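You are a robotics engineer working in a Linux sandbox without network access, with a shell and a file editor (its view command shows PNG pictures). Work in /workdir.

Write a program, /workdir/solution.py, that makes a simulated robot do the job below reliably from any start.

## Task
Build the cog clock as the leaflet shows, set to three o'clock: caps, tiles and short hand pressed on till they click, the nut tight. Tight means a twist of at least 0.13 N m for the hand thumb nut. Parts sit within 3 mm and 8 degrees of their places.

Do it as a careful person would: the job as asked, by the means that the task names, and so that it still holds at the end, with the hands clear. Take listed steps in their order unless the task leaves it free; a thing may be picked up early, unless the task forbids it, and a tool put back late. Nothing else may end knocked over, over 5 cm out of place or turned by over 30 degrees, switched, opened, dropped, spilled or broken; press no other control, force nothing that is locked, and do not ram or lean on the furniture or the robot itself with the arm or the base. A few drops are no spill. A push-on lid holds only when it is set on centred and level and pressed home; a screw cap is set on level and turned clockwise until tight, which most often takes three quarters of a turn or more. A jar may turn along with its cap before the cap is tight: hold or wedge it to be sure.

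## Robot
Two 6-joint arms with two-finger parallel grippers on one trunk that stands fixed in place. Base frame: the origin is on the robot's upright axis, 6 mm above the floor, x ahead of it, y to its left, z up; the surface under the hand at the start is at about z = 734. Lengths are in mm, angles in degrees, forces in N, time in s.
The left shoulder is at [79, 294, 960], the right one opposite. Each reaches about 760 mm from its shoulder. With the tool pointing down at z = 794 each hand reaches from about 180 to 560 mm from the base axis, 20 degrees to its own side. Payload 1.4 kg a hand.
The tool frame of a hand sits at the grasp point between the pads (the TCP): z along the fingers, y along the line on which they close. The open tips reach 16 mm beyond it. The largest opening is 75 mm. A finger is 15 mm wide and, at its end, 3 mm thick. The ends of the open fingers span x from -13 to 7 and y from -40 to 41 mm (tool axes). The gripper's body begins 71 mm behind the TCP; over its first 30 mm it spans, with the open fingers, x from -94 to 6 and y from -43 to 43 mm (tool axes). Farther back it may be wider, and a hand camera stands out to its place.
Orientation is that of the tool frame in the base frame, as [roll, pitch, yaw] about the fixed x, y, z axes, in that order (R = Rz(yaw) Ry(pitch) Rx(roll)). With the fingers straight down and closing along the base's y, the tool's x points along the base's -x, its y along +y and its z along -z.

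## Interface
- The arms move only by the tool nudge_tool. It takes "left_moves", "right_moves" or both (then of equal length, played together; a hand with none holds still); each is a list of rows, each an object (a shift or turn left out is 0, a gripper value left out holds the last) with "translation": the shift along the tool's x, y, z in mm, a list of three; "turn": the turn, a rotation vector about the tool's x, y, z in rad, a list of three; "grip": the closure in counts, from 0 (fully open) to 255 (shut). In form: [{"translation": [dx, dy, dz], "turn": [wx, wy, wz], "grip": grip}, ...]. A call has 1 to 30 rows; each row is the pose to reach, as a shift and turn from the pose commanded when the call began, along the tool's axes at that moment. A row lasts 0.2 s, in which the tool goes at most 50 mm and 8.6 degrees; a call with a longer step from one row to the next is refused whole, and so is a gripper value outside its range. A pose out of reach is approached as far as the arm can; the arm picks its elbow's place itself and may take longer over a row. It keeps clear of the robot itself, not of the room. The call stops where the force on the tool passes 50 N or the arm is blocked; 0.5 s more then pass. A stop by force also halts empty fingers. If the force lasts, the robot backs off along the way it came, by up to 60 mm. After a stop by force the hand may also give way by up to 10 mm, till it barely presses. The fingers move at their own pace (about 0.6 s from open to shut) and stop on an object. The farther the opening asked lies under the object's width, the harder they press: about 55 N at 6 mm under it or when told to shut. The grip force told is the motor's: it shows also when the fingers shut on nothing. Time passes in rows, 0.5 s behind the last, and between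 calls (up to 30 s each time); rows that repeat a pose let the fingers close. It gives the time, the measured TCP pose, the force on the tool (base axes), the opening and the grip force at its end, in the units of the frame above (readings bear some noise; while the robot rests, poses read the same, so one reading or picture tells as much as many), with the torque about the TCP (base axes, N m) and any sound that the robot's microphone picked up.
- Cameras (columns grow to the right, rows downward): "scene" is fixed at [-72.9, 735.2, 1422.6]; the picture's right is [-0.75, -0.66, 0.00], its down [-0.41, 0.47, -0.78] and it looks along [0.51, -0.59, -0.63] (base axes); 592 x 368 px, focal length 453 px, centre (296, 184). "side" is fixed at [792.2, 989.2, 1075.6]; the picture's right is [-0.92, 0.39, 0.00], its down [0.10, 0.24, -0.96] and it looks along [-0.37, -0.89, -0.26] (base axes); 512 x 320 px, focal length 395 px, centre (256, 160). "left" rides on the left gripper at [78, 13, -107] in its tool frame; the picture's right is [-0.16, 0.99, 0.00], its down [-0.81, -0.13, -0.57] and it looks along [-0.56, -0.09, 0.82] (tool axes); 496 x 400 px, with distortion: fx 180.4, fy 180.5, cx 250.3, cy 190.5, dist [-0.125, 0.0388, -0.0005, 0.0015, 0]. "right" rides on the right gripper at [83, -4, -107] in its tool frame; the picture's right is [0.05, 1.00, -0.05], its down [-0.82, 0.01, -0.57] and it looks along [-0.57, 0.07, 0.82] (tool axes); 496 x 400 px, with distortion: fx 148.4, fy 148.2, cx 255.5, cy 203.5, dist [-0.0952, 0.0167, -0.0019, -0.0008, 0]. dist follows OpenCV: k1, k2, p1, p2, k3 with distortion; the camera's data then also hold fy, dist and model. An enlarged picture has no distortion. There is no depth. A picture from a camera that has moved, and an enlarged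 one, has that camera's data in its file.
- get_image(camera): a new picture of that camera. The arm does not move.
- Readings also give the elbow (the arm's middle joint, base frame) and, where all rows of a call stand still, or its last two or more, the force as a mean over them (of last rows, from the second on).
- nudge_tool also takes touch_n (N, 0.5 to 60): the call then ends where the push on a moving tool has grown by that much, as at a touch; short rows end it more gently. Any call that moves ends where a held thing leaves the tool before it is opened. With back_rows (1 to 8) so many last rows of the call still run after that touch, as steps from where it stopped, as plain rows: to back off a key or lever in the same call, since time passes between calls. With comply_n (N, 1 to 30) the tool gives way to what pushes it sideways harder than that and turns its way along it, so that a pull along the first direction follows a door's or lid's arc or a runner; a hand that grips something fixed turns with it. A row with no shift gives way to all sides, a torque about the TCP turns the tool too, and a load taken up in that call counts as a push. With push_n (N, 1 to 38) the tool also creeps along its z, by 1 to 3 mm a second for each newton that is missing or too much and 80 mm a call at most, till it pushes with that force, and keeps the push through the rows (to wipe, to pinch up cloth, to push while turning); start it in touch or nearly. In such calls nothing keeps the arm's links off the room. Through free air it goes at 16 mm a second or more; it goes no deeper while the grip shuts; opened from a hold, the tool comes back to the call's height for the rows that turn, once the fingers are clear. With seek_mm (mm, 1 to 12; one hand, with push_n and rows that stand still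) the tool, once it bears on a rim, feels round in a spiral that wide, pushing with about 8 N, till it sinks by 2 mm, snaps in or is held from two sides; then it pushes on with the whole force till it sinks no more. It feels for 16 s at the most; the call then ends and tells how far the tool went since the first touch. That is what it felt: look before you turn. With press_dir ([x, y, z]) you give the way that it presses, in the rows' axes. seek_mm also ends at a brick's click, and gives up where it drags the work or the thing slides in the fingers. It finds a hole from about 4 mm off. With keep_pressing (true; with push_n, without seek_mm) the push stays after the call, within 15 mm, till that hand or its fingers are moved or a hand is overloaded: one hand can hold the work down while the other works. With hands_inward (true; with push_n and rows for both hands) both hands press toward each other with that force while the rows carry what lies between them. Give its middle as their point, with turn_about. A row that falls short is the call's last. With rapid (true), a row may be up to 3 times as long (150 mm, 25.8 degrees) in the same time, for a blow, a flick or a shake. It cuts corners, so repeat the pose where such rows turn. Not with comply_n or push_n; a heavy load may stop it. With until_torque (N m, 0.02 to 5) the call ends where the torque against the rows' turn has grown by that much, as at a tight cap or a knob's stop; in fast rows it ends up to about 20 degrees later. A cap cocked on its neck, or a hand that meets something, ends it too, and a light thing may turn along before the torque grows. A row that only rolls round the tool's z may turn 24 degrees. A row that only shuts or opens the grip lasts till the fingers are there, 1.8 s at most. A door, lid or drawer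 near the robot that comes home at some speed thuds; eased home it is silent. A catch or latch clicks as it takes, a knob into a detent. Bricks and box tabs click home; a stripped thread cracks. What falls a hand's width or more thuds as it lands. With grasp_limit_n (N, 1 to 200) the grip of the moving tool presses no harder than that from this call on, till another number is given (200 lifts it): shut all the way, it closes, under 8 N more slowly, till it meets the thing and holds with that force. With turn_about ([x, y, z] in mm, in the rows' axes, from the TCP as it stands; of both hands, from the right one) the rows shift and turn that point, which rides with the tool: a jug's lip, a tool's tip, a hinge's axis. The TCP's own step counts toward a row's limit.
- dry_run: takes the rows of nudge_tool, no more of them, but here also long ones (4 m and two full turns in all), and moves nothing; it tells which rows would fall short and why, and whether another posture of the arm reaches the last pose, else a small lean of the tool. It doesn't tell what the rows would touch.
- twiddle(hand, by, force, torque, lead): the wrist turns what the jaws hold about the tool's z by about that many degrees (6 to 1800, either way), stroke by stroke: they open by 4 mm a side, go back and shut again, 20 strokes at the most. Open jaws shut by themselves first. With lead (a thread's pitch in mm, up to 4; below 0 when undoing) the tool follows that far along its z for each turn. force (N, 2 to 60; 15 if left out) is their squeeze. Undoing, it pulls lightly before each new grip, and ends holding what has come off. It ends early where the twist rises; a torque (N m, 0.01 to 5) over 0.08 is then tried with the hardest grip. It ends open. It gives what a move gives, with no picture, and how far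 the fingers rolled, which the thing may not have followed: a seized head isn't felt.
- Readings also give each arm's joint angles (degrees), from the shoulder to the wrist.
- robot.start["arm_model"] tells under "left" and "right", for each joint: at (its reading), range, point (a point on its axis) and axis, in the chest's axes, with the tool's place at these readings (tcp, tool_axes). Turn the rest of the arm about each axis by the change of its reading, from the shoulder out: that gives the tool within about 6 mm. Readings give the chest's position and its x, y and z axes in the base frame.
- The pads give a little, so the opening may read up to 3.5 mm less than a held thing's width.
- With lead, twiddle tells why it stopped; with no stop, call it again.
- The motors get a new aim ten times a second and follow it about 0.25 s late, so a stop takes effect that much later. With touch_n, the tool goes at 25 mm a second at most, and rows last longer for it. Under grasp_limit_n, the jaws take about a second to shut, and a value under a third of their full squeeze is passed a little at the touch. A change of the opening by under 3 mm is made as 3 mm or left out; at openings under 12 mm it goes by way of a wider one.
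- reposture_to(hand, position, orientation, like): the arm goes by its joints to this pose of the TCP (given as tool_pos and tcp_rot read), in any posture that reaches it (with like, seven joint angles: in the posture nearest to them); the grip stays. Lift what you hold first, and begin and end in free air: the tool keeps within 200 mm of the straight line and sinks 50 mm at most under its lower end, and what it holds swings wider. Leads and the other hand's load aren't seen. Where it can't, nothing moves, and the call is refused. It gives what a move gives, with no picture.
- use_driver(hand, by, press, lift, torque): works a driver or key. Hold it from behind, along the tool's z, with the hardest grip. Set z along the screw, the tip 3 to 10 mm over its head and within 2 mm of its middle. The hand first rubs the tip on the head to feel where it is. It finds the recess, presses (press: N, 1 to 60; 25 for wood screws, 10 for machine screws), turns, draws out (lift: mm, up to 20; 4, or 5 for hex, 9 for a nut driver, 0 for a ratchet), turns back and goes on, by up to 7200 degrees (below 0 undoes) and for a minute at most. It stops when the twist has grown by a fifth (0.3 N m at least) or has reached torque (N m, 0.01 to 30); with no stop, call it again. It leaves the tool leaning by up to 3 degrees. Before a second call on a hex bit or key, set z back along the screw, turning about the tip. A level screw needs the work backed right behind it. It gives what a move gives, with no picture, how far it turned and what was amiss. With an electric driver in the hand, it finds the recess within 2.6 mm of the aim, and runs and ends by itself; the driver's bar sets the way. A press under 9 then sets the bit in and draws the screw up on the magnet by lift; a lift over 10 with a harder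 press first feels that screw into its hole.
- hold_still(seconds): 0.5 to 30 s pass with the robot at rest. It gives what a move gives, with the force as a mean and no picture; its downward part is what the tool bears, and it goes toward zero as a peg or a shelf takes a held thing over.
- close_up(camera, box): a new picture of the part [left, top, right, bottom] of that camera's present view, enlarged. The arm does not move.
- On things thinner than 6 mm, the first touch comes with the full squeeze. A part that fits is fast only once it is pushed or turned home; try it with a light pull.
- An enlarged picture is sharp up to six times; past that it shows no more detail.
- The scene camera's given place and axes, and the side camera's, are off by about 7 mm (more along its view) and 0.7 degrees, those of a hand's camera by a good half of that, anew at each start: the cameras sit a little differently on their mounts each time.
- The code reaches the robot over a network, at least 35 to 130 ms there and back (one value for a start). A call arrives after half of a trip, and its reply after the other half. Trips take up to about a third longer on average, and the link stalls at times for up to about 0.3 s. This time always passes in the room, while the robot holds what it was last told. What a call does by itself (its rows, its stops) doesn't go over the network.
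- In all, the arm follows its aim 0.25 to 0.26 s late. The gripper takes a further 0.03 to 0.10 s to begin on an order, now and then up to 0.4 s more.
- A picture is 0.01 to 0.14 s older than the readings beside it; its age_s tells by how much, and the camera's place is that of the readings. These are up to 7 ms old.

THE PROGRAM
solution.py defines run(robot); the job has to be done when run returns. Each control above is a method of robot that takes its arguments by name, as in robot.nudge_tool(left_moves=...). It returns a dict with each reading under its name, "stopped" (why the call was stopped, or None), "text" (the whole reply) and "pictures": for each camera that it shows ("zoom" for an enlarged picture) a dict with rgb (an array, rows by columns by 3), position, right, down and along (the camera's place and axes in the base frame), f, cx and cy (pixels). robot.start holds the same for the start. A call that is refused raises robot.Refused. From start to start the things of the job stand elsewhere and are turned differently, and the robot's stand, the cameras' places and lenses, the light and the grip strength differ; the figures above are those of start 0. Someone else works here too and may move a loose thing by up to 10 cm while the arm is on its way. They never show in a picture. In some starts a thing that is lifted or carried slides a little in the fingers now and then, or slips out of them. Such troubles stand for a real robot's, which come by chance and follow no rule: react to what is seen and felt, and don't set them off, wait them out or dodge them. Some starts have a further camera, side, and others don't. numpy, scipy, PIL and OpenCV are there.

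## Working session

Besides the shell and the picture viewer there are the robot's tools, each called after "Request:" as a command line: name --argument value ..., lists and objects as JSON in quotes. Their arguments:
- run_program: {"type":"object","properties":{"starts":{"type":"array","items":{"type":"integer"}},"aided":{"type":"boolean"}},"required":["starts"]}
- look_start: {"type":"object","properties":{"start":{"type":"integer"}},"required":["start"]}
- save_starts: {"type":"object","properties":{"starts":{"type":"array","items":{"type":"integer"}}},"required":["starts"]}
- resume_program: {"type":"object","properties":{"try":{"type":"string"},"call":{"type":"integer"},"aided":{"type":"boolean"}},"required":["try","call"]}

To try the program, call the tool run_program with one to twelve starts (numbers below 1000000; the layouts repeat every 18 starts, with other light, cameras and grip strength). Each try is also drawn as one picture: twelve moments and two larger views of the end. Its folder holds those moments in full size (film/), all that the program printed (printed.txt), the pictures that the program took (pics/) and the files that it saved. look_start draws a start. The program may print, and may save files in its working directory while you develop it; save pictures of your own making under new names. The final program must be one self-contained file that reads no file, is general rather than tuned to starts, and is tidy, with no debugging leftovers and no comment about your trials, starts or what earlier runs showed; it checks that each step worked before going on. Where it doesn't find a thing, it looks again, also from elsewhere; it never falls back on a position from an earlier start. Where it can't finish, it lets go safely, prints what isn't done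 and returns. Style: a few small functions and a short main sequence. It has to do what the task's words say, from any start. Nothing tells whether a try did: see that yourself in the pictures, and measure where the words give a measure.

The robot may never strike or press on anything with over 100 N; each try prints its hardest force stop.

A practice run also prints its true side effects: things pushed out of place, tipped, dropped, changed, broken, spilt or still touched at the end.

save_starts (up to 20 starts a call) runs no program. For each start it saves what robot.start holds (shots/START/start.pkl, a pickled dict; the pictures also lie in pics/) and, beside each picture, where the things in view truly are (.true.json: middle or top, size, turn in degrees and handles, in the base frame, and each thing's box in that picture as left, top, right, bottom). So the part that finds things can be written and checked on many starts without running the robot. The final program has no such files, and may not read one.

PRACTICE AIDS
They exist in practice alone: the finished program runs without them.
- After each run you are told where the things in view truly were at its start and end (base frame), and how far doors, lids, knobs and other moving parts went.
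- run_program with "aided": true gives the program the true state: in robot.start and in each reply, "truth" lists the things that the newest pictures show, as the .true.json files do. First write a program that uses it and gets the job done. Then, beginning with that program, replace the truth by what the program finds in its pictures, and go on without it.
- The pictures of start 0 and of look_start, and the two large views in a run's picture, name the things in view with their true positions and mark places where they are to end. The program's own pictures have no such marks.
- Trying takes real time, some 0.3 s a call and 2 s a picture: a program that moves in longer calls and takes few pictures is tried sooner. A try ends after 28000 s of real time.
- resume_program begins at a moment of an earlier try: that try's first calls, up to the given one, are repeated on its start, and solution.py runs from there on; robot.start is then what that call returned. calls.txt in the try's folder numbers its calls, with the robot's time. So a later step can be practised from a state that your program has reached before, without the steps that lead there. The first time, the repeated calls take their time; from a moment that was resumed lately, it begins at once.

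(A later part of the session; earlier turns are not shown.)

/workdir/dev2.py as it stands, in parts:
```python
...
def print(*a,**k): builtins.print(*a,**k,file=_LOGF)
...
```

View /workdir/v/leaf064.png

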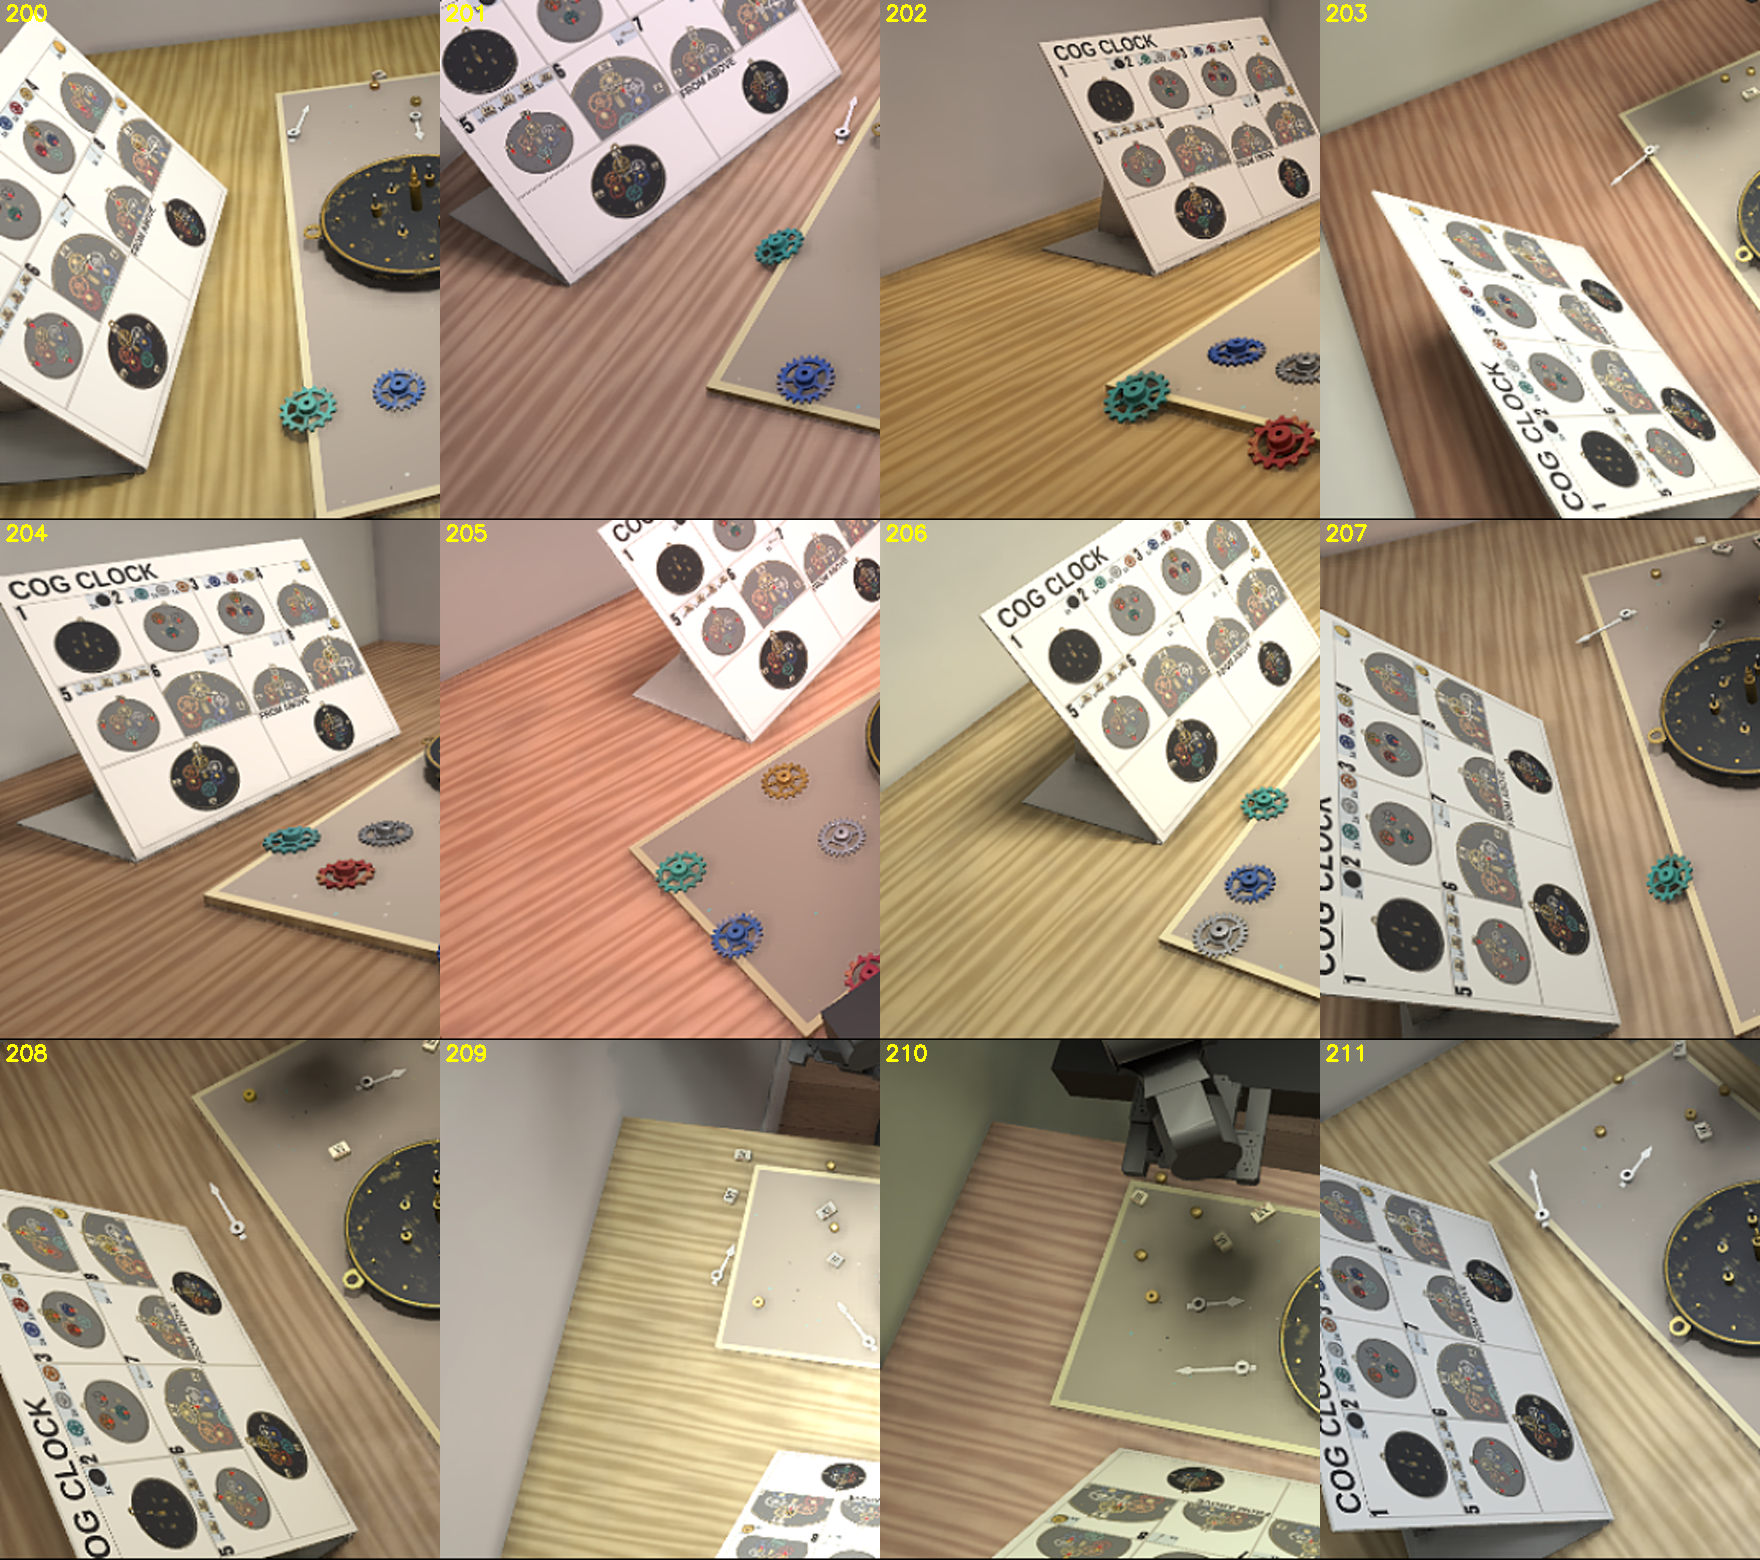

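Request:
run_program --starts '[212,213,214,215,216,217,230,231,232,233,234,235]'

```text
start 212: the program ran to its end; ended at 1251 s after 922 calls; force stops 0; side effects: none; picture: runs/065_start212/film.png
truly, at the start (base frame, mm): copper cog wheel middle [516.0, 353.0, 765.0], turned -136.0 degrees; silver cog wheel middle [411.0, 388.0, 765.0], turned -19.0 degrees; teal cog wheel middle [705.0, 320.0, 761.0], turned -27.0 degrees; gold cog wheel middle [643.0, 397.0, 765.0], turned 110.0 degrees; red cog wheel middle [407.0, 295.0, 765.0], turned 173.0 degrees; blue cog wheel middle [532.0, 450.0, 765.0], turned 79.0 degrees; long clock hand middle [685.0, -57.0, 763.0], turned 44.0 degrees; arbor cap middle [499.0, -91.0, 765.0], turned -91.0 degrees; arbor cap middle [603.0, -123.0, 765.0], turned -154.0 degrees; arbor cap middle [364.0, -180.0, 755.0], turned -99.0 degrees; number twelve tile middle [429.0, -233.0, 764.0], turned -166.0 degrees; number three tile middle [435.0, -80.0, 764.0], turned -28.0 degrees; number six tile middle [419.0, -170.0, 764.0], turned -95.0 degrees; number nine tile middle [365.0, -243.0, 759.0], turned 103.0 degrees; short clock hand middle [364.0, -122.0, 764.0], turned 172.0 degrees; hand thumb nut middle [545.0, -67.0, 764.0], turned -179.0 degrees
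truly, at the end (base frame, mm): copper cog wheel middle [560.0, 169.0, 794.0], turned -72.0 degrees; silver cog wheel middle [559.0, 84.0, 794.0], turned -55.0 degrees; teal cog wheel middle [486.0, 127.0, 794.0], turned -66.0 degrees; gold cog wheel middle [584.0, 127.0, 807.0], turned 90.0 degrees; red cog wheel middle [511.0, 170.0, 807.0], turned 162.0 degrees; blue cog wheel middle [510.0, 85.0, 807.0], turned 36.0 degrees; long clock hand middle [569.0, 127.0, 840.0], turned -1.0 degrees; arbor cap middle [511.0, 170.0, 818.0], turned -59.0 degrees; arbor cap middle [584.0, 127.0, 818.0], turned -107.0 degrees; arbor cap middle [510.0, 85.0, 818.0], turned -48.0 degrees; number twelve tile middle [632.0, 126.0, 792.0], turned -91.0 degrees; number three tile middle [534.0, 31.0, 792.0], turned -90.0 degrees; number six tile middle [438.0, 128.0, 792.0], turned -90.0 degrees; number nine tile middle [536.0, 224.0, 792.0], turned -91.0 degrees; short clock hand middle [535.0, 105.0, 831.0], turned -90.0 degrees; hand thumb nut middle [535.0, 127.0, 849.0], turned -70.0 degrees
Trying again: the teal cog does not sit right in the fingers.

start 213: the program ran to its end; ended at 1252 s after 902 calls; force stops 0; side effects: none; picture: runs/065_start213/film.png
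truly, at the start (base frame, mm): copper cog wheel middle [355.0, 182.0, 754.0], turned 15.0 degrees; silver cog wheel middle [595.0, 427.0, 756.0], turned -59.0 degrees; teal cog wheel middle [530.0, 249.0, 756.0], turned -71.0 degrees; gold cog wheel middle [628.0, 326.0, 756.0], turned -127.0 degrees; red cog wheel middle [391.0, 403.0, 756.0], turned 114.0 degrees; blue cog wheel middle [474.0, 388.0, 756.0], turned 14.0 degrees; long clock hand middle [586.0, -322.0, 754.0], turned -44.0 degrees; arbor cap middle [345.0, 62.0, 745.0], turned 84.0 degrees; arbor cap middle [531.0, -230.0, 756.0], turned 141.0 degrees; number twelve tile middle [396.0, -58.0, 755.0], turned -69.0 degrees; number three tile middle [374.0, -286.0, 755.0], turned -3.0 degrees; number six tile middle [373.0, -197.0, 755.0], turned -135.0 degrees; number nine tile middle [414.0, -277.0, 755.0], turned -96.0 degrees; short clock hand middle [455.0, -214.0, 755.0], turned 52.0 degrees; hand thumb nut middle [371.0, -140.0, 755.0], turned -10.0 degrees; clock panel middle [529.0, 66.0, 795.0], turned -91.0 degrees
truly, at the end (base frame, mm): copper cog wheel middle [543.0, 106.0, 784.0], turned 99.0 degrees; silver cog wheel middle [541.0, 25.0, 784.0], turned -100.0 degrees; teal cog wheel middle [471.0, 67.0, 784.0], turned 176.0 degrees; gold cog wheel middle [565.0, 65.0, 796.0], turned -157.0 degrees; red cog wheel middle [496.0, 107.0, 796.0], turned 65.0 degrees; blue cog wheel middle [494.0, 26.0, 796.0], turned -31.0 degrees; long clock hand middle [551.0, 64.0, 827.0], turned -3.0 degrees; arbor cap middle [496.0, 107.0, 807.0], turned -76.0 degrees; arbor cap middle [566.0, 65.0, 807.0], turned 58.0 degrees; arbor cap middle [494.0, 26.0, 807.0], turned 158.0 degrees; number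 twelve tile middle [611.0, 64.0, 782.0], turned -91.0 degrees; number three tile middle [516.0, -26.0, 782.0], turned -91.0 degrees; number six tile middle [426.0, 68.0, 782.0], turned -92.0 degrees; number nine tile middle [521.0, 158.0, 782.0], turned -91.0 degrees; short clock hand middle [518.0, 45.0, 819.0], turned -92.0 degrees; hand thumb nut middle [519.0, 66.0, 836.0], turned -164.0 degrees

start 214: the program ran to its end; ended at 1305 s after 873 calls; force stops 0; side effects: none; picture: runs/065_start214/film.png
truly, at the start (base frame, mm): copper cog wheel middle [320.0, 219.0, 752.0], turned -25.0 degrees; silver cog wheel middle [536.0, 275.0, 752.0], turned 146.0 degrees; teal cog wheel middle [666.0, 394.0, 741.0], turned 127.0 degrees; gold cog wheel middle [289.0, 403.0, 751.0], turned -168.0 degrees; red cog wheel middle [302.0, 145.0, 752.0], turned 176.0 degrees; blue cog wheel middle [423.0, 362.0, 752.0], turned -76.0 degrees; long clock hand middle [606.0, -103.0, 750.0], turned 64.0 degrees; arbor cap middle [485.0, -176.0, 751.0], turned -154.0 degrees; arbor cap middle [310.0, -143.0, 751.0], turned -100.0 degrees; arbor cap middle [305.0, -48.0, 751.0], turned 1.0 degrees; number twelve tile middle [348.0, -336.0, 745.0], turned -57.0 degrees; number three tile middle [448.0, -114.0, 751.0], turned -109.0 degrees; number six tile middle [291.0, 28.0, 748.0], turned -33.0 degrees; number nine tile middle [421.0, -288.0, 751.0], turned -117.0 degrees; short clock hand middle [303.0, -209.0, 750.0], turned 100.0 degrees; hand thumb nut middle [374.0, -199.0, 751.0], turned -4.0 degrees
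truly, at the end (base frame, mm): copper cog wheel middle [484.0, 102.0, 780.0], turned -31.0 degrees; silver cog wheel middle [482.0, 18.0, 780.0], turned 113.0 degrees; teal cog wheel middle [409.0, 61.0, 780.0], turned 81.0 degrees; gold cog wheel middle [508.0, 59.0, 793.0], turned 77.0 degrees; red cog wheel middle [435.0, 103.0, 793.0], turned 177.0 degrees; blue cog wheel middle [433.0, 18.0, 793.0], turned -127.0 degrees; long clock hand middle [493.0, 59.0, 826.0], turned -2.0 degrees; arbor cap middle [434.0, 104.0, 805.0], turned -123.0 degrees; arbor cap middle [433.0, 18.0, 805.0], turned -93.0 degrees; arbor cap middle [507.0, 59.0, 805.0], turned 31.0 degrees; number twelve tile middle [555.0, 59.0, 779.0], turned -91.0 degrees; number three tile middle [456.0, -36.0, 779.0], turned -91.0 degrees; number six tile middle [361.0, 62.0, 779.0], turned -91.0 degrees; number nine tile middle [460.0, 157.0, 779.0], turned -91.0 degrees; short clock hand middle [458.0, 39.0, 817.0], turned -91.0 degrees; hand thumb nut middle [458.0, 60.0, 835.0], turned 72.0 degrees

start 215: the program ran to its end; ended at 1202 s after 839 calls; force stops 0; side effects: none; picture: runs/065_start215/film.png
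truly, at the start (base frame, mm): copper cog wheel middle [407.0, 492.0, 755.0], turned -49.0 degrees; silver cog wheel middle [491.0, 409.0, 755.0], turned 37.0 degrees; teal cog wheel middle [678.0, 176.0, 744.0], turned -84.0 degrees; gold cog wheel middle [314.0, 172.0, 750.0], turned -172.0 degrees; red cog wheel middle [315.0, 441.0, 755.0], turned 92.0 degrees; blue cog wheel middle [348.0, 310.0, 755.0], turned 95.0 degrees; long clock hand middle [636.0, -12.0, 753.0], turned -54.0 degrees; arbor cap middle [349.0, -92.0, 743.0], turned 90.0 degrees; number twelve tile middle [454.0, -134.0, 754.0], turned 107.0 degrees; number three tile middle [425.0, 17.0, 754.0], turned -145.0 degrees; number six tile middle [406.0, -156.0, 754.0], turned -98.0 degrees; number nine tile middle [386.0, -75.0, 754.0], turned -37.0 degrees; short clock hand middle [503.0, -34.0, 753.0], turned -146.0 degrees; hand thumb nut middle [397.0, -203.0, 754.0], turned -71.0 degrees; clock panel middle [503.0, 163.0, 792.0], turned -84.0 degrees; clock board middle [489.0, 161.0, 744.0], turned -84.0 degrees
truly, at the end (base frame, mm): copper cog wheel middle [512.0, 209.0, 782.0], turned -90.0 degrees; silver cog wheel middle [520.0, 129.0, 782.0], turned 5.0 degrees; teal cog wheel middle [447.0, 162.0, 782.0], turned -66.0 degrees; gold cog wheel middle [539.0, 171.0, 794.0], turned -133.0 degrees; red cog wheel middle [466.0, 204.0, 794.0], turned 50.0 degrees; blue cog wheel middle [475.0, 125.0, 794.0], turned 66.0 degrees; long clock hand middle [526.0, 169.0, 825.0], turned 4.0 degrees; arbor cap middle [539.0, 172.0, 804.0], turned 4.0 degrees; arbor cap middle [475.0, 124.0, 804.0], turned 86.0 degrees; arbor cap middle [466.0, 204.0, 804.0], turned -149.0 degrees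; number twelve tile middle [584.0, 176.0, 780.0], turned -84.0 degrees; number three tile middle [503.0, 76.0, 780.0], turned -84.0 degrees; number six tile middle [403.0, 157.0, 780.0], turned -84.0 degrees; number nine tile middle [484.0, 257.0, 780.0], turned -84.0 degrees; short clock hand middle [496.0, 146.0, 816.0], turned -84.0 degrees; hand thumb nut middle [493.0, 167.0, 833.0], turned -160.0 degrees

start 216: the program ran to its end; ended at 1360 s after 899 calls; force stops 0; side effects: none; picture: runs/065_start216/film.png
truly, at the start (base frame, mm): copper cog wheel middle [356.0, 362.0, 751.0], turned 98.0 degrees; silver cog wheel middle [398.0, 511.0, 751.0], turned 24.0 degrees; teal cog wheel middle [601.0, 396.0, 751.0], turned 64.0 degrees; gold cog wheel middle [353.0, 183.0, 751.0], turned -18.0 degrees; red cog wheel middle [336.0, 463.0, 751.0], turned 99.0 degrees; blue cog wheel middle [609.0, 528.0, 751.0], turned -113.0 degrees; long clock hand middle [700.0, 146.0, 738.0], turned -111.0 degrees; arbor cap middle [373.0, -29.0, 751.0], turned -169.0 degrees; number twelve tile middle [516.0, 4.0, 750.0], turned -74.0 degrees; number three tile middle [380.0, -74.0, 750.0], turned 6.0 degrees; number six tile middle [339.0, 63.0, 743.0], turned -101.0 degrees; number nine tile middle [533.0, -199.0, 750.0], turned 155.0 degrees; short clock hand middle [415.0, -123.0, 750.0], turned 162.0 degrees; hand thumb nut middle [531.0, -45.0, 750.0], turned -170.0 degrees; clock panel middle [515.0, 174.0, 791.0], turned -87.0 degrees; clock board middle [501.0, 173.0, 740.0], turned -87.0 degrees
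truly, at the end (base frame, mm): copper cog wheel middle [528.0, 219.0, 780.0], turned 69.0 degrees; silver cog wheel middle [532.0, 133.0, 780.0], turned -21.0 degrees; teal cog wheel middle [456.0, 172.0, 780.0], turned 43.0 degrees; gold cog wheel middle [555.0, 178.0, 793.0], turned -14.0 degrees; red cog wheel middle [478.0, 216.0, 793.0], turned 55.0 degrees; blue cog wheel middle [483.0, 131.0, 793.0], turned -159.0 degrees; long clock hand middle [540.0, 175.0, 826.0], turned 1.0 degrees; arbor cap middle [555.0, 177.0, 805.0], turned 92.0 degrees; arbor cap middle [478.0, 216.0, 805.0], turned -135.0 degrees; arbor cap middle [483.0, 130.0, 805.0], turned -9.0 degrees; number twelve tile middle [602.0, 180.0, 778.0], turned -87.0 degrees; number three tile middle [511.0, 78.0, 778.0], turned -87.0 degrees; number six tile middle [408.0, 169.0, 778.0], turned -87.0 degrees; number nine tile middle [500.0, 271.0, 778.0], turned -87.0 degrees; short clock hand middle [506.0, 153.0, 817.0], turned -87.0 degrees; hand thumb nut middle [505.0, 174.0, 835.0], turned 179.0 degrees

start 217: the program ran to its end; ended at 1214 s after 818 calls; force stops 0; side effects: none; picture: runs/065_start217/film.png
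truly, at the start (base frame, mm): copper cog wheel middle [555.0, 480.0, 750.0], turned 67.0 degrees; silver cog wheel middle [358.0, 378.0, 750.0], turned -29.0 degrees; teal cog wheel middle [702.0, 428.0, 740.0], turned 158.0 degrees; gold cog wheel middle [320.0, 505.0, 750.0], turned 158.0 degrees; red cog wheel middle [417.0, 475.0, 750.0], turned 46.0 degrees; blue cog wheel middle [483.0, 378.0, 750.0], turned 83.0 degrees; long clock hand middle [632.0, 18.0, 749.0], turned -45.0 degrees; number twelve tile middle [404.0, -194.0, 749.0], turned -70.0 degrees; number three tile middle [371.0, -112.0, 749.0], turned -18.0 degrees; number six tile middle [526.0, -6.0, 749.0], turned 125.0 degrees; number nine tile middle [490.0, -159.0, 749.0], turned 141.0 degrees; short clock hand middle [340.0, -34.0, 744.0], turned -80.0 degrees; hand thumb nut middle [347.0, 121.0, 749.0], turned 161.0 degrees; clock panel middle [501.0, 167.0, 788.0], turned -85.0 degrees; clock board middle [486.0, 166.0, 739.0], turned -85.0 degrees
truly, at the end (base frame, mm): copper cog wheel middle [509.0, 211.0, 777.0], turned 40.0 degrees; silver cog wheel middle [515.0, 130.0, 777.0], turned -68.0 degrees; teal cog wheel middle [443.0, 165.0, 777.0], turned 120.0 degrees; gold cog wheel middle [535.0, 172.0, 789.0], turned 106.0 degrees; red cog wheel middle [463.0, 208.0, 789.0], turned -1.0 degrees; blue cog wheel middle [469.0, 127.0, 789.0], turned 52.0 degrees; long clock hand middle [522.0, 171.0, 821.0], turned 3.0 degrees; arbor cap middle [536.0, 172.0, 800.0], turned -8.0 degrees; arbor cap middle [463.0, 207.0, 800.0], turned -81.0 degrees; arbor cap middle [469.0, 127.0, 800.0], turned 155.0 degrees; number twelve tile middle [580.0, 175.0, 776.0], turned -86.0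 degrees; number three tile middle [496.0, 78.0, 776.0], turned -86.0 degrees; number six tile middle [399.0, 162.0, 776.0], turned -86.0 degrees; number nine tile middle [483.0, 260.0, 776.0], turned -86.0 degrees; short clock hand middle [491.0, 148.0, 812.0], turned -86.0 degrees; hand thumb nut middle [489.0, 169.0, 829.0], turned 97.0 degrees

start 230: the program ran to its end; ended at 1384 s after 953 calls; force stops 0; side effects: none; picture: runs/065_start230/film.png
truly, at the start (base frame, mm): copper cog wheel middle [516.0, 353.0, 765.0], turned -136.0 degrees; silver cog wheel middle [411.0, 388.0, 765.0], turned -19.0 degrees; teal cog wheel middle [705.0, 320.0, 761.0], turned -27.0 degrees; gold cog wheel middle [643.0, 397.0, 765.0], turned 110.0 degrees; red cog wheel middle [407.0, 295.0, 765.0], turned 173.0 degrees; blue cog wheel middle [532.0, 450.0, 765.0], turned 79.0 degrees; long clock hand middle [685.0, -57.0, 763.0], turned 44.0 degrees; arbor cap middle [499.0, -91.0, 765.0], turned -91.0 degrees; arbor cap middle [603.0, -123.0, 765.0], turned -154.0 degrees; arbor cap middle [364.0, -180.0, 755.0], turned -99.0 degrees; number twelve tile middle [429.0, -233.0, 764.0], turned -166.0 degrees; number three tile middle [435.0, -80.0, 764.0], turned -28.0 degrees; number six tile middle [419.0, -170.0, 764.0], turned -95.0 degrees; number nine tile middle [366.0, -244.0, 759.0], turned 99.0 degrees; short clock hand middle [364.0, -122.0, 764.0], turned 172.0 degrees; hand thumb nut middle [545.0, -67.0, 764.0], turned -179.0 degrees
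truly, at the end (base frame, mm): copper cog wheel middle [563.0, 168.0, 794.0], turned -157.0 degrees; silver cog wheel middle [561.0, 83.0, 794.0], turned -55.0 degrees; teal cog wheel middle [488.0, 127.0, 794.0], turned -55.0 degrees; gold cog wheel middle [587.0, 125.0, 807.0], turned 83.0 degrees; red cog wheel middle [514.0, 169.0, 807.0], turned 160.0 degrees; blue cog wheel middle [512.0, 84.0, 807.0], turned 35.0 degrees; long clock hand middle [572.0, 125.0, 840.0], turned -2.0 degrees; arbor cap middle [514.0, 169.0, 818.0], turned -62.0 degrees; arbor cap middle [587.0, 125.0, 818.0], turned -124.0 degrees; arbor cap middle [512.0, 84.0, 818.0], turned -109.0 degrees; number twelve tile middle [634.0, 124.0, 792.0], turned -92.0 degrees; number three tile middle [535.0, 29.0, 792.0], turned -91.0 degrees; number six tile middle [441.0, 128.0, 792.0], turned -92.0 degrees; number nine tile middle [540.0, 223.0, 792.0], turned -91.0 degrees; short clock hand middle [537.0, 104.0, 831.0], turned -92.0 degrees; hand thumb nut middle [538.0, 126.0, 849.0], turned -67.0 degrees

start 231: the program ran to its end; ended at 1205 s after 872 calls; force stops 0; side effects: none; picture: runs/065_start231/film.png
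truly, at the start (base frame, mm): copper cog wheel middle [355.0, 182.0, 754.0], turned 15.0 degrees; silver cog wheel middle [595.0, 427.0, 756.0], turned -59.0 degrees; teal cog wheel middle [530.0, 249.0, 756.0], turned -71.0 degrees; gold cog wheel middle [628.0, 326.0, 756.0], turned -127.0 degrees; red cog wheel middle [391.0, 403.0, 756.0], turned 114.0 degrees; blue cog wheel middle [474.0, 388.0, 756.0], turned 14.0 degrees; long clock hand middle [586.0, -322.0, 754.0], turned -44.0 degrees; arbor cap middle [506.0, -95.0, 756.0], turned -98.0 degrees; arbor cap middle [345.0, 62.0, 745.0], turned 84.0 degrees; number twelve tile middle [396.0, -58.0, 755.0], turned -69.0 degrees; number three tile middle [374.0, -286.0, 755.0], turned -3.0 degrees; number six tile middle [373.0, -197.0, 755.0], turned -135.0 degrees; number nine tile middle [414.0, -277.0, 755.0], turned -96.0 degrees; short clock hand middle [455.0, -214.0, 755.0], turned 52.0 degrees; hand thumb nut middle [371.0, -140.0, 755.0], turned -10.0 degrees; clock panel middle [529.0, 66.0, 795.0], turned -91.0 degrees
truly, at the end (base frame, mm): copper cog wheel middle [544.0, 107.0, 784.0], turned 94.0 degrees; silver cog wheel middle [542.0, 26.0, 784.0], turned -104.0 degrees; teal cog wheel middle [472.0, 69.0, 784.0], turned -92.0 degrees; gold cog wheel middle [566.0, 66.0, 796.0], turned -157.0 degrees; red cog wheel middle [497.0, 109.0, 796.0], turned 64.0 degrees; blue cog wheel middle [495.0, 27.0, 796.0], turned -31.0 degrees; long clock hand middle [552.0, 66.0, 827.0], turned -2.0 degrees; arbor cap middle [497.0, 109.0, 807.0], turned -76.0 degrees; arbor cap middle [566.0, 66.0, 807.0], turned 60.0 degrees; arbor cap middle [494.0, 27.0, 807.0], turned 164.0 degrees; number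 twelve tile middle [611.0, 65.0, 782.0], turned -91.0 degrees; number three tile middle [517.0, -25.0, 782.0], turned -91.0 degrees; number six tile middle [427.0, 70.0, 782.0], turned -92.0 degrees; number nine tile middle [522.0, 160.0, 782.0], turned -91.0 degrees; short clock hand middle [519.0, 47.0, 819.0], turned -92.0 degrees; hand thumb nut middle [519.0, 67.0, 836.0], turned 5.0 degrees

start 232: the program ran to its end; ended at 1153 s after 826 calls; force stops 0; side effects: none; picture: runs/065_start232/film.png
truly, at the start (base frame, mm): copper cog wheel middle [320.0, 219.0, 752.0], turned -25.0 degrees; silver cog wheel middle [536.0, 275.0, 752.0], turned 146.0 degrees; teal cog wheel middle [666.0, 394.0, 741.0], turned 127.0 degrees; gold cog wheel middle [289.0, 403.0, 751.0], turned -168.0 degrees; red cog wheel middle [302.0, 145.0, 752.0], turned 176.0 degrees; blue cog wheel middle [423.0, 362.0, 752.0], turned -76.0 degrees; long clock hand middle [606.0, -103.0, 750.0], turned 64.0 degrees; arbor cap middle [485.0, -176.0, 751.0], turned -154.0 degrees; arbor cap middle [310.0, -143.0, 751.0], turned -100.0 degrees; arbor cap middle [305.0, -48.0, 751.0], turned 1.0 degrees; number twelve tile middle [350.0, -339.0, 740.0], turned -59.0 degrees; number three tile middle [448.0, -114.0, 751.0], turned -109.0 degrees; number six tile middle [291.0, 29.0, 749.0], turned -32.0 degrees; number nine tile middle [421.0, -288.0, 751.0], turned -117.0 degrees; short clock hand middle [303.0, -209.0, 750.0], turned 100.0 degrees; hand thumb nut middle [374.0, -199.0, 751.0], turned -4.0 degrees
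truly, at the end (base frame, mm): copper cog wheel middle [474.0, 100.0, 780.0], turned -37.0 degrees; silver cog wheel middle [474.0, 15.0, 780.0], turned 115.0 degrees; teal cog wheel middle [400.0, 57.0, 780.0], turned 83.0 degrees; gold cog wheel middle [498.0, 57.0, 793.0], turned 84.0 degrees; red cog wheel middle [424.0, 100.0, 793.0], turned 178.0 degrees; blue cog wheel middle [425.0, 15.0, 793.0], turned -128.0 degrees; long clock hand middle [484.0, 57.0, 826.0], turned 0.0 degrees; arbor cap middle [425.0, 100.0, 805.0], turned -121.0 degrees; arbor cap middle [425.0, 14.0, 805.0], turned -75.0 degrees; arbor cap middle [498.0, 57.0, 805.0], turned 33.0 degrees; number twelve tile middle [546.0, 57.0, 779.0], turned -90.0 degrees; number three tile middle [449.0, -39.0, 779.0], turned -90.0 degrees; number six tile middle [353.0, 57.0, 779.0], turned -90.0 degrees; number nine tile middle [449.0, 154.0, 779.0], turned -90.0 degrees; short clock hand middle [449.0, 35.0, 817.0], turned -91.0 degrees; hand thumb nut middle [449.0, 57.0, 835.0], turned 95.0 degrees

start 233: the program ran to its end; ended at 1230 s after 860 calls; force stops 0; side effects: none; picture: runs/065_start233/film.png
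truly, at the start (base frame, mm): copper cog wheel middle [407.0, 493.0, 755.0], turned -49.0 degrees; silver cog wheel middle [490.0, 409.0, 755.0], turned 37.0 degrees; teal cog wheel middle [678.0, 177.0, 744.0], turned -84.0 degrees; gold cog wheel middle [312.0, 172.0, 750.0], turned -172.0 degrees; red cog wheel middle [315.0, 442.0, 755.0], turned 92.0 degrees; blue cog wheel middle [348.0, 310.0, 755.0], turned 95.0 degrees; long clock hand middle [636.0, -12.0, 753.0], turned -54.0 degrees; arbor cap middle [349.0, -92.0, 743.0], turned 90.0 degrees; number twelve tile middle [454.0, -134.0, 754.0], turned 107.0 degrees; number three tile middle [425.0, 18.0, 754.0], turned -145.0 degrees; number six tile middle [406.0, -156.0, 754.0], turned -98.0 degrees; number nine tile middle [386.0, -75.0, 754.0], turned -37.0 degrees; short clock hand middle [503.0, -33.0, 753.0], turned -146.0 degrees; hand thumb nut middle [397.0, -203.0, 754.0], turned -71.0 degrees; clock panel middle [503.0, 163.0, 792.0], turned -83.0 degrees; clock board middle [489.0, 162.0, 744.0], turned -83.0 degrees
truly, at the end (base frame, mm): copper cog wheel middle [512.0, 207.0, 782.0], turned -90.0 degrees; silver cog wheel middle [521.0, 128.0, 782.0], turned 2.0 degrees; teal cog wheel middle [447.0, 160.0, 782.0], turned -85.0 degrees; gold cog wheel middle [540.0, 170.0, 794.0], turned -132.0 degrees; red cog wheel middle [466.0, 203.0, 794.0], turned 52.0 degrees; blue cog wheel middle [474.0, 123.0, 794.0], turned 67.0 degrees; long clock hand middle [526.0, 168.0, 824.0], turned 5.0 degrees; arbor cap middle [540.0, 170.0, 804.0], turned 54.0 degrees; arbor cap middle [475.0, 123.0, 804.0], turned 79.0 degrees; arbor cap middle [466.0, 202.0, 804.0], turned -103.0 degrees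; number twelve tile middle [584.0, 174.0, 780.0], turned -84.0 degrees; number three tile middle [503.0, 75.0, 780.0], turned -84.0 degrees; number six tile middle [403.0, 155.0, 780.0], turned -84.0 degrees; number nine tile middle [484.0, 255.0, 780.0], turned -84.0 degrees; short clock hand middle [496.0, 145.0, 816.0], turned -84.0 degrees; hand thumb nut middle [494.0, 165.0, 833.0], turned -144.0 degrees

start 234: the program ran to its end; ended at 1596 s after 1020 calls; force stops 0; side effects: none; picture: runs/065_start234/film.png
truly, at the start (base frame, mm): copper cog wheel middle [356.0, 362.0, 751.0], turned 98.0 degrees; silver cog wheel middle [398.0, 511.0, 751.0], turned 24.0 degrees; teal cog wheel middle [601.0, 396.0, 751.0], turned 64.0 degrees; gold cog wheel middle [353.0, 183.0, 751.0], turned -18.0 degrees; red cog wheel middle [336.0, 463.0, 751.0], turned 99.0 degrees; blue cog wheel middle [609.0, 528.0, 751.0], turned -113.0 degrees; long clock hand middle [700.0, 146.0, 738.0], turned -111.0 degrees; arbor cap middle [373.0, -29.0, 751.0], turned -169.0 degrees; arbor cap middle [450.0, -207.0, 751.0], turned -81.0 degrees; number twelve tile middle [516.0, 4.0, 750.0], turned -74.0 degrees; number three tile middle [380.0, -74.0, 750.0], turned 6.0 degrees; number six tile middle [342.0, 62.0, 743.0], turned -95.0 degrees; number nine tile middle [533.0, -199.0, 750.0], turned 155.0 degrees; short clock hand middle [415.0, -123.0, 750.0], turned 162.0 degrees; hand thumb nut middle [531.0, -45.0, 750.0], turned -170.0 degrees; clock panel middle [515.0, 174.0, 791.0], turned -87.0 degrees
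truly, at the end (base frame, mm): copper cog wheel middle [526.0, 219.0, 780.0], turned 75.0 degrees; silver cog wheel middle [531.0, 134.0, 780.0], turned -43.0 degrees; teal cog wheel middle [454.0, 173.0, 780.0], turned 28.0 degrees; gold cog wheel middle [553.0, 178.0, 793.0], turned -14.0 degrees; red cog wheel middle [476.0, 216.0, 793.0], turned 55.0 degrees; blue cog wheel middle [481.0, 131.0, 793.0], turned -157.0 degrees; long clock hand middle [538.0, 177.0, 826.0], turned 2.0 degrees; arbor cap middle [553.0, 178.0, 805.0], turned 114.0 degrees; arbor cap middle [476.0, 217.0, 805.0], turned -136.0 degrees; arbor cap middle [481.0, 131.0, 805.0], turned -11.0 degrees; number twelve tile middle [600.0, 180.0, 778.0], turned -87.0 degrees; number three tile middle [509.0, 78.0, 778.0], turned -87.0 degrees; number six tile middle [406.0, 170.0, 778.0], turned -87.0 degrees; number nine tile middle [498.0, 272.0, 778.0], turned -87.0 degrees; short clock hand middle [505.0, 153.0, 817.0], turned -87.0 degrees; hand thumb nut middle [503.0, 175.0, 835.0], turned 172.0 degrees
Trying again: the fingers have missed the tile VI.

start 235: the program ran to its end; ended at 1150 s after 820 calls; force stops 0; side effects: none; picture: runs/065_start235/film.png
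truly, at the start (base frame, mm): copper cog wheel middle [555.0, 480.0, 750.0], turned 67.0 degrees; silver cog wheel middle [358.0, 378.0, 750.0], turned -29.0 degrees; teal cog wheel middle [702.0, 428.0, 740.0], turned 158.0 degrees; gold cog wheel middle [320.0, 505.0, 750.0], turned 158.0 degrees; red cog wheel middle [417.0, 475.0, 750.0], turned 46.0 degrees; blue cog wheel middle [483.0, 378.0, 750.0], turned 83.0 degrees; long clock hand middle [632.0, 18.0, 749.0], turned -45.0 degrees; arbor cap middle [471.0, 7.0, 750.0], turned -25.0 degrees; arbor cap middle [477.0, -93.0, 750.0], turned 132.0 degrees; number twelve tile middle [404.0, -194.0, 749.0], turned -70.0 degrees; number three tile middle [371.0, -112.0, 749.0], turned -18.0 degrees; number six tile middle [526.0, -6.0, 749.0], turned 125.0 degrees; number nine tile middle [490.0, -159.0, 749.0], turned 141.0 degrees; short clock hand middle [336.0, -34.0, 738.0], turned -82.0 degrees; hand thumb nut middle [347.0, 121.0, 749.0], turned 161.0 degrees; clock panel middle [501.0, 167.0, 788.0], turned -85.0 degrees
truly, at the end (base frame, mm): copper cog wheel middle [511.0, 210.0, 777.0], turned 40.0 degrees; silver cog wheel middle [517.0, 130.0, 777.0], turned -68.0 degrees; teal cog wheel middle [444.0, 166.0, 777.0], turned 112.0 degrees; gold cog wheel middle [537.0, 172.0, 789.0], turned 105.0 degrees; red cog wheel middle [465.0, 207.0, 789.0], turned -2.0 degrees; blue cog wheel middle [470.0, 127.0, 789.0], turned 52.0 degrees; long clock hand middle [523.0, 170.0, 821.0], turned 2.0 degrees; arbor cap middle [537.0, 172.0, 800.0], turned -9.0 degrees; arbor cap middle [465.0, 207.0, 800.0], turned -65.0 degrees; arbor cap middle [470.0, 127.0, 800.0], turned 155.0 degrees; number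 twelve tile middle [582.0, 175.0, 776.0], turned -86.0 degrees; number three tile middle [497.0, 78.0, 776.0], turned -86.0 degrees; number six tile middle [400.0, 162.0, 776.0], turned -86.0 degrees; number nine tile middle [484.0, 260.0, 776.0], turned -86.0 degrees; short clock hand middle [492.0, 148.0, 812.0], turned -86.0 degrees; hand thumb nut middle [491.0, 169.0, 829.0], turned 100.0 degrees
```

```bash
cd /workdir && for d in runs/065_*; do echo "${d##*_}: $(tr '\n' '|' < $d/printed.txt)"; cmp -s $d/solution.py solution.py || echo DIFFERENT; done; ls runs/065_start212/pics/*.png | wc -l; python - <<'P'
import glob,cv2,numpy as np
fs=sorted(glob.glob('runs/065_start212/pics/*zoom*.png'))
print(len(fs),fs[:2])
ims=[]
for f in fs[68:98]:
    c=cv2.resize(cv2.imread(f),(270,216),interpolation=cv2.INTER_AREA)
    cv2.putText(c,f.split('/')[-1][:3],(5,18),0,.6,(0,255,255),2); ims.append(c)
cv2.imwrite('v/r212.png',np.vstack([np.hstack(ims[i:i+6]) for i in range(0,30,6)]))
P
grep -nE "open\(|pickle|truth|import os|sleep|imwrite|TODO|debug" solution.py; grep -n "print(" solution.py
```

```text
start212: Trying again: the teal cog does not sit right in the fingers.|
start213: 
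start214: 
start215: 
start216: 
start217: 
start230: 
start231: 
start232: 
start233: 
start234: Trying again: the fingers have missed the tile VI.|
start235: 
306
302 ['runs/065_start212/pics/008_zoom.png', 'runs/065_start212/pics/009_zoom.png']
1642:        print(f"No click was heard from the {part.name}.")
1659:            print(f"Trying again: {setback}.")
1747:            print(f"Trying again: {setback}.")
1762:                print(f"While withdrawing: {setback}.")
1777:        print(f"Not done: {failure}. The nut is not tight; still to be put on: {', '.join(missing) or 'nothing'}.")
```

View /workdir/v/r212.png

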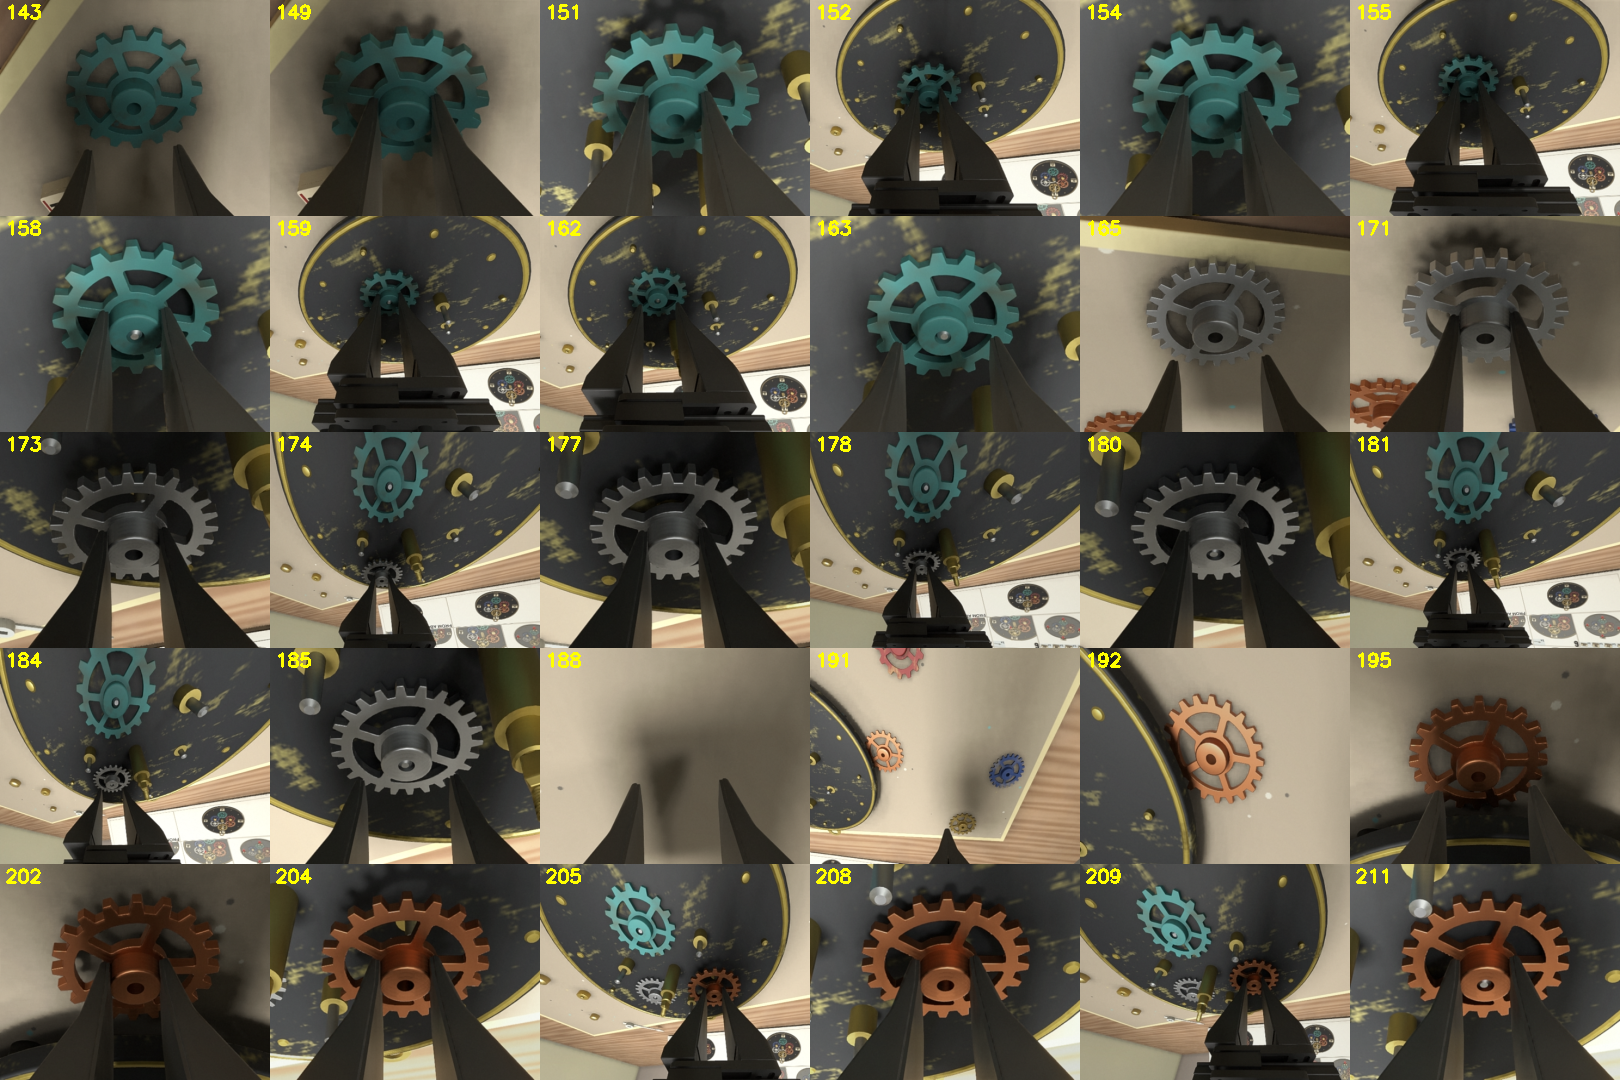

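View /workdir/runs/065_start234/film.png

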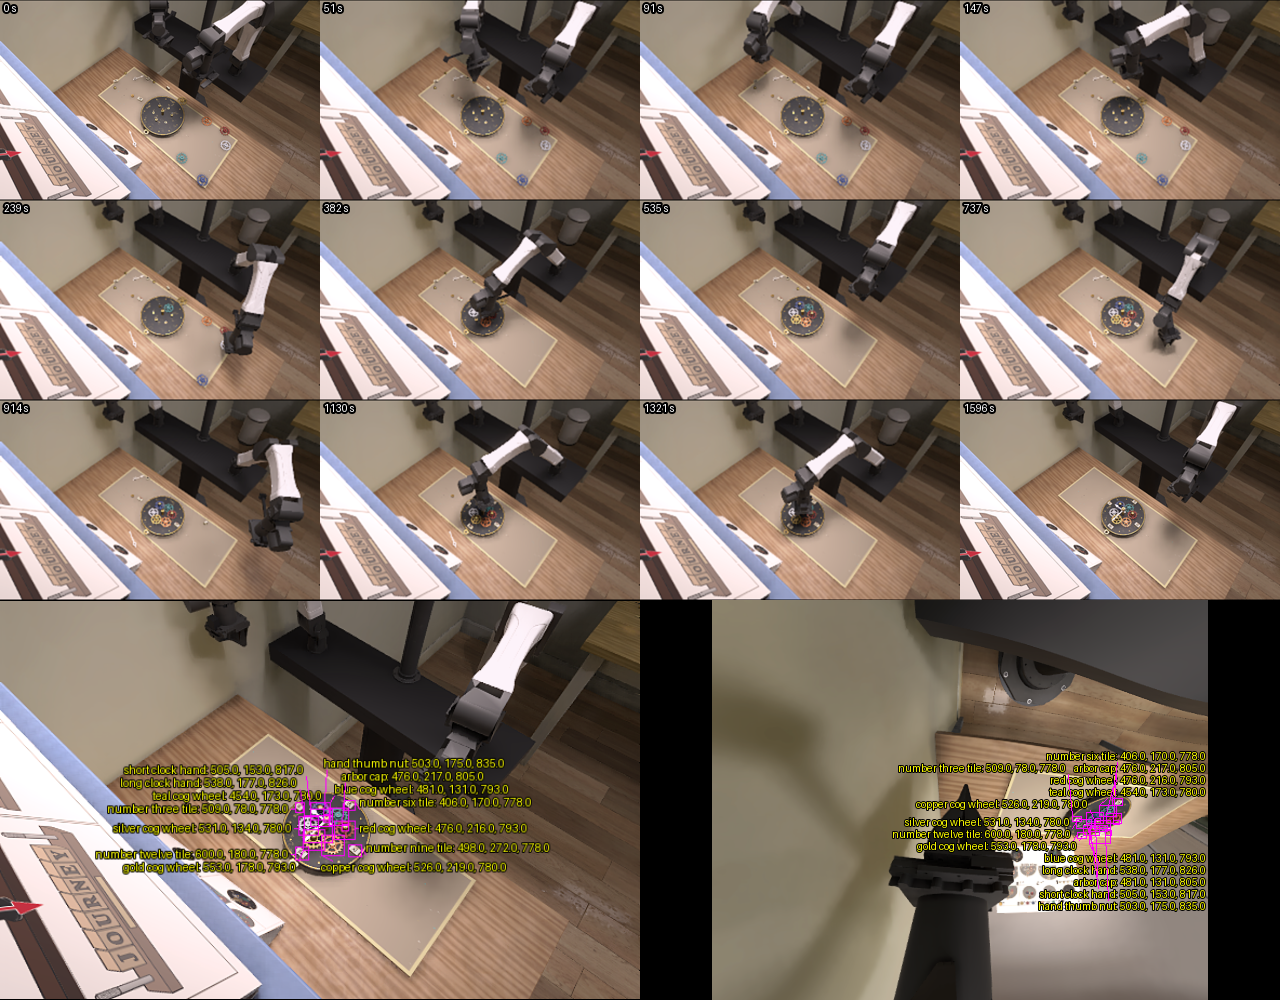

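```bash
cd /workdir && python - <<'P'
import glob,cv2,numpy as np
fs=sorted(glob.glob('runs/065_start212/pics/*zoom*.png'))
ims=[]
for f in fs[62:70]:
    c=cv2.resize(cv2.imread(f),(380,304),interpolation=cv2.INTER_AREA)
    cv2.putText(c,f.split('/')[-1][:3],(5,18),0,.6,(0,255,255),2); ims.append(c)
cv2.imwrite('v/r212b.png',np.vstack([np.hstack(ims[i:i+4]) for i in (0,4)]))
P
cmp solution.py runs/065_start235/solution.py && echo "final file = tested file"
```

```text
final file = tested file
```

View /workdir/v/r212b.png

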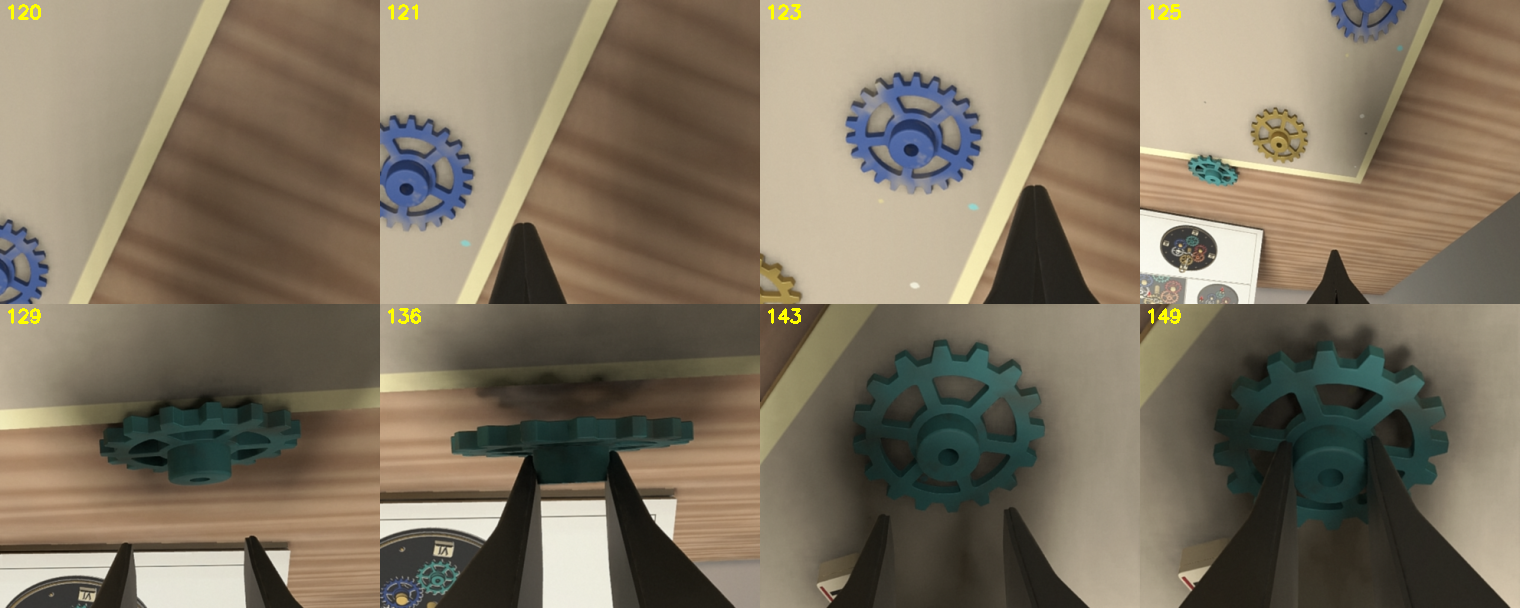

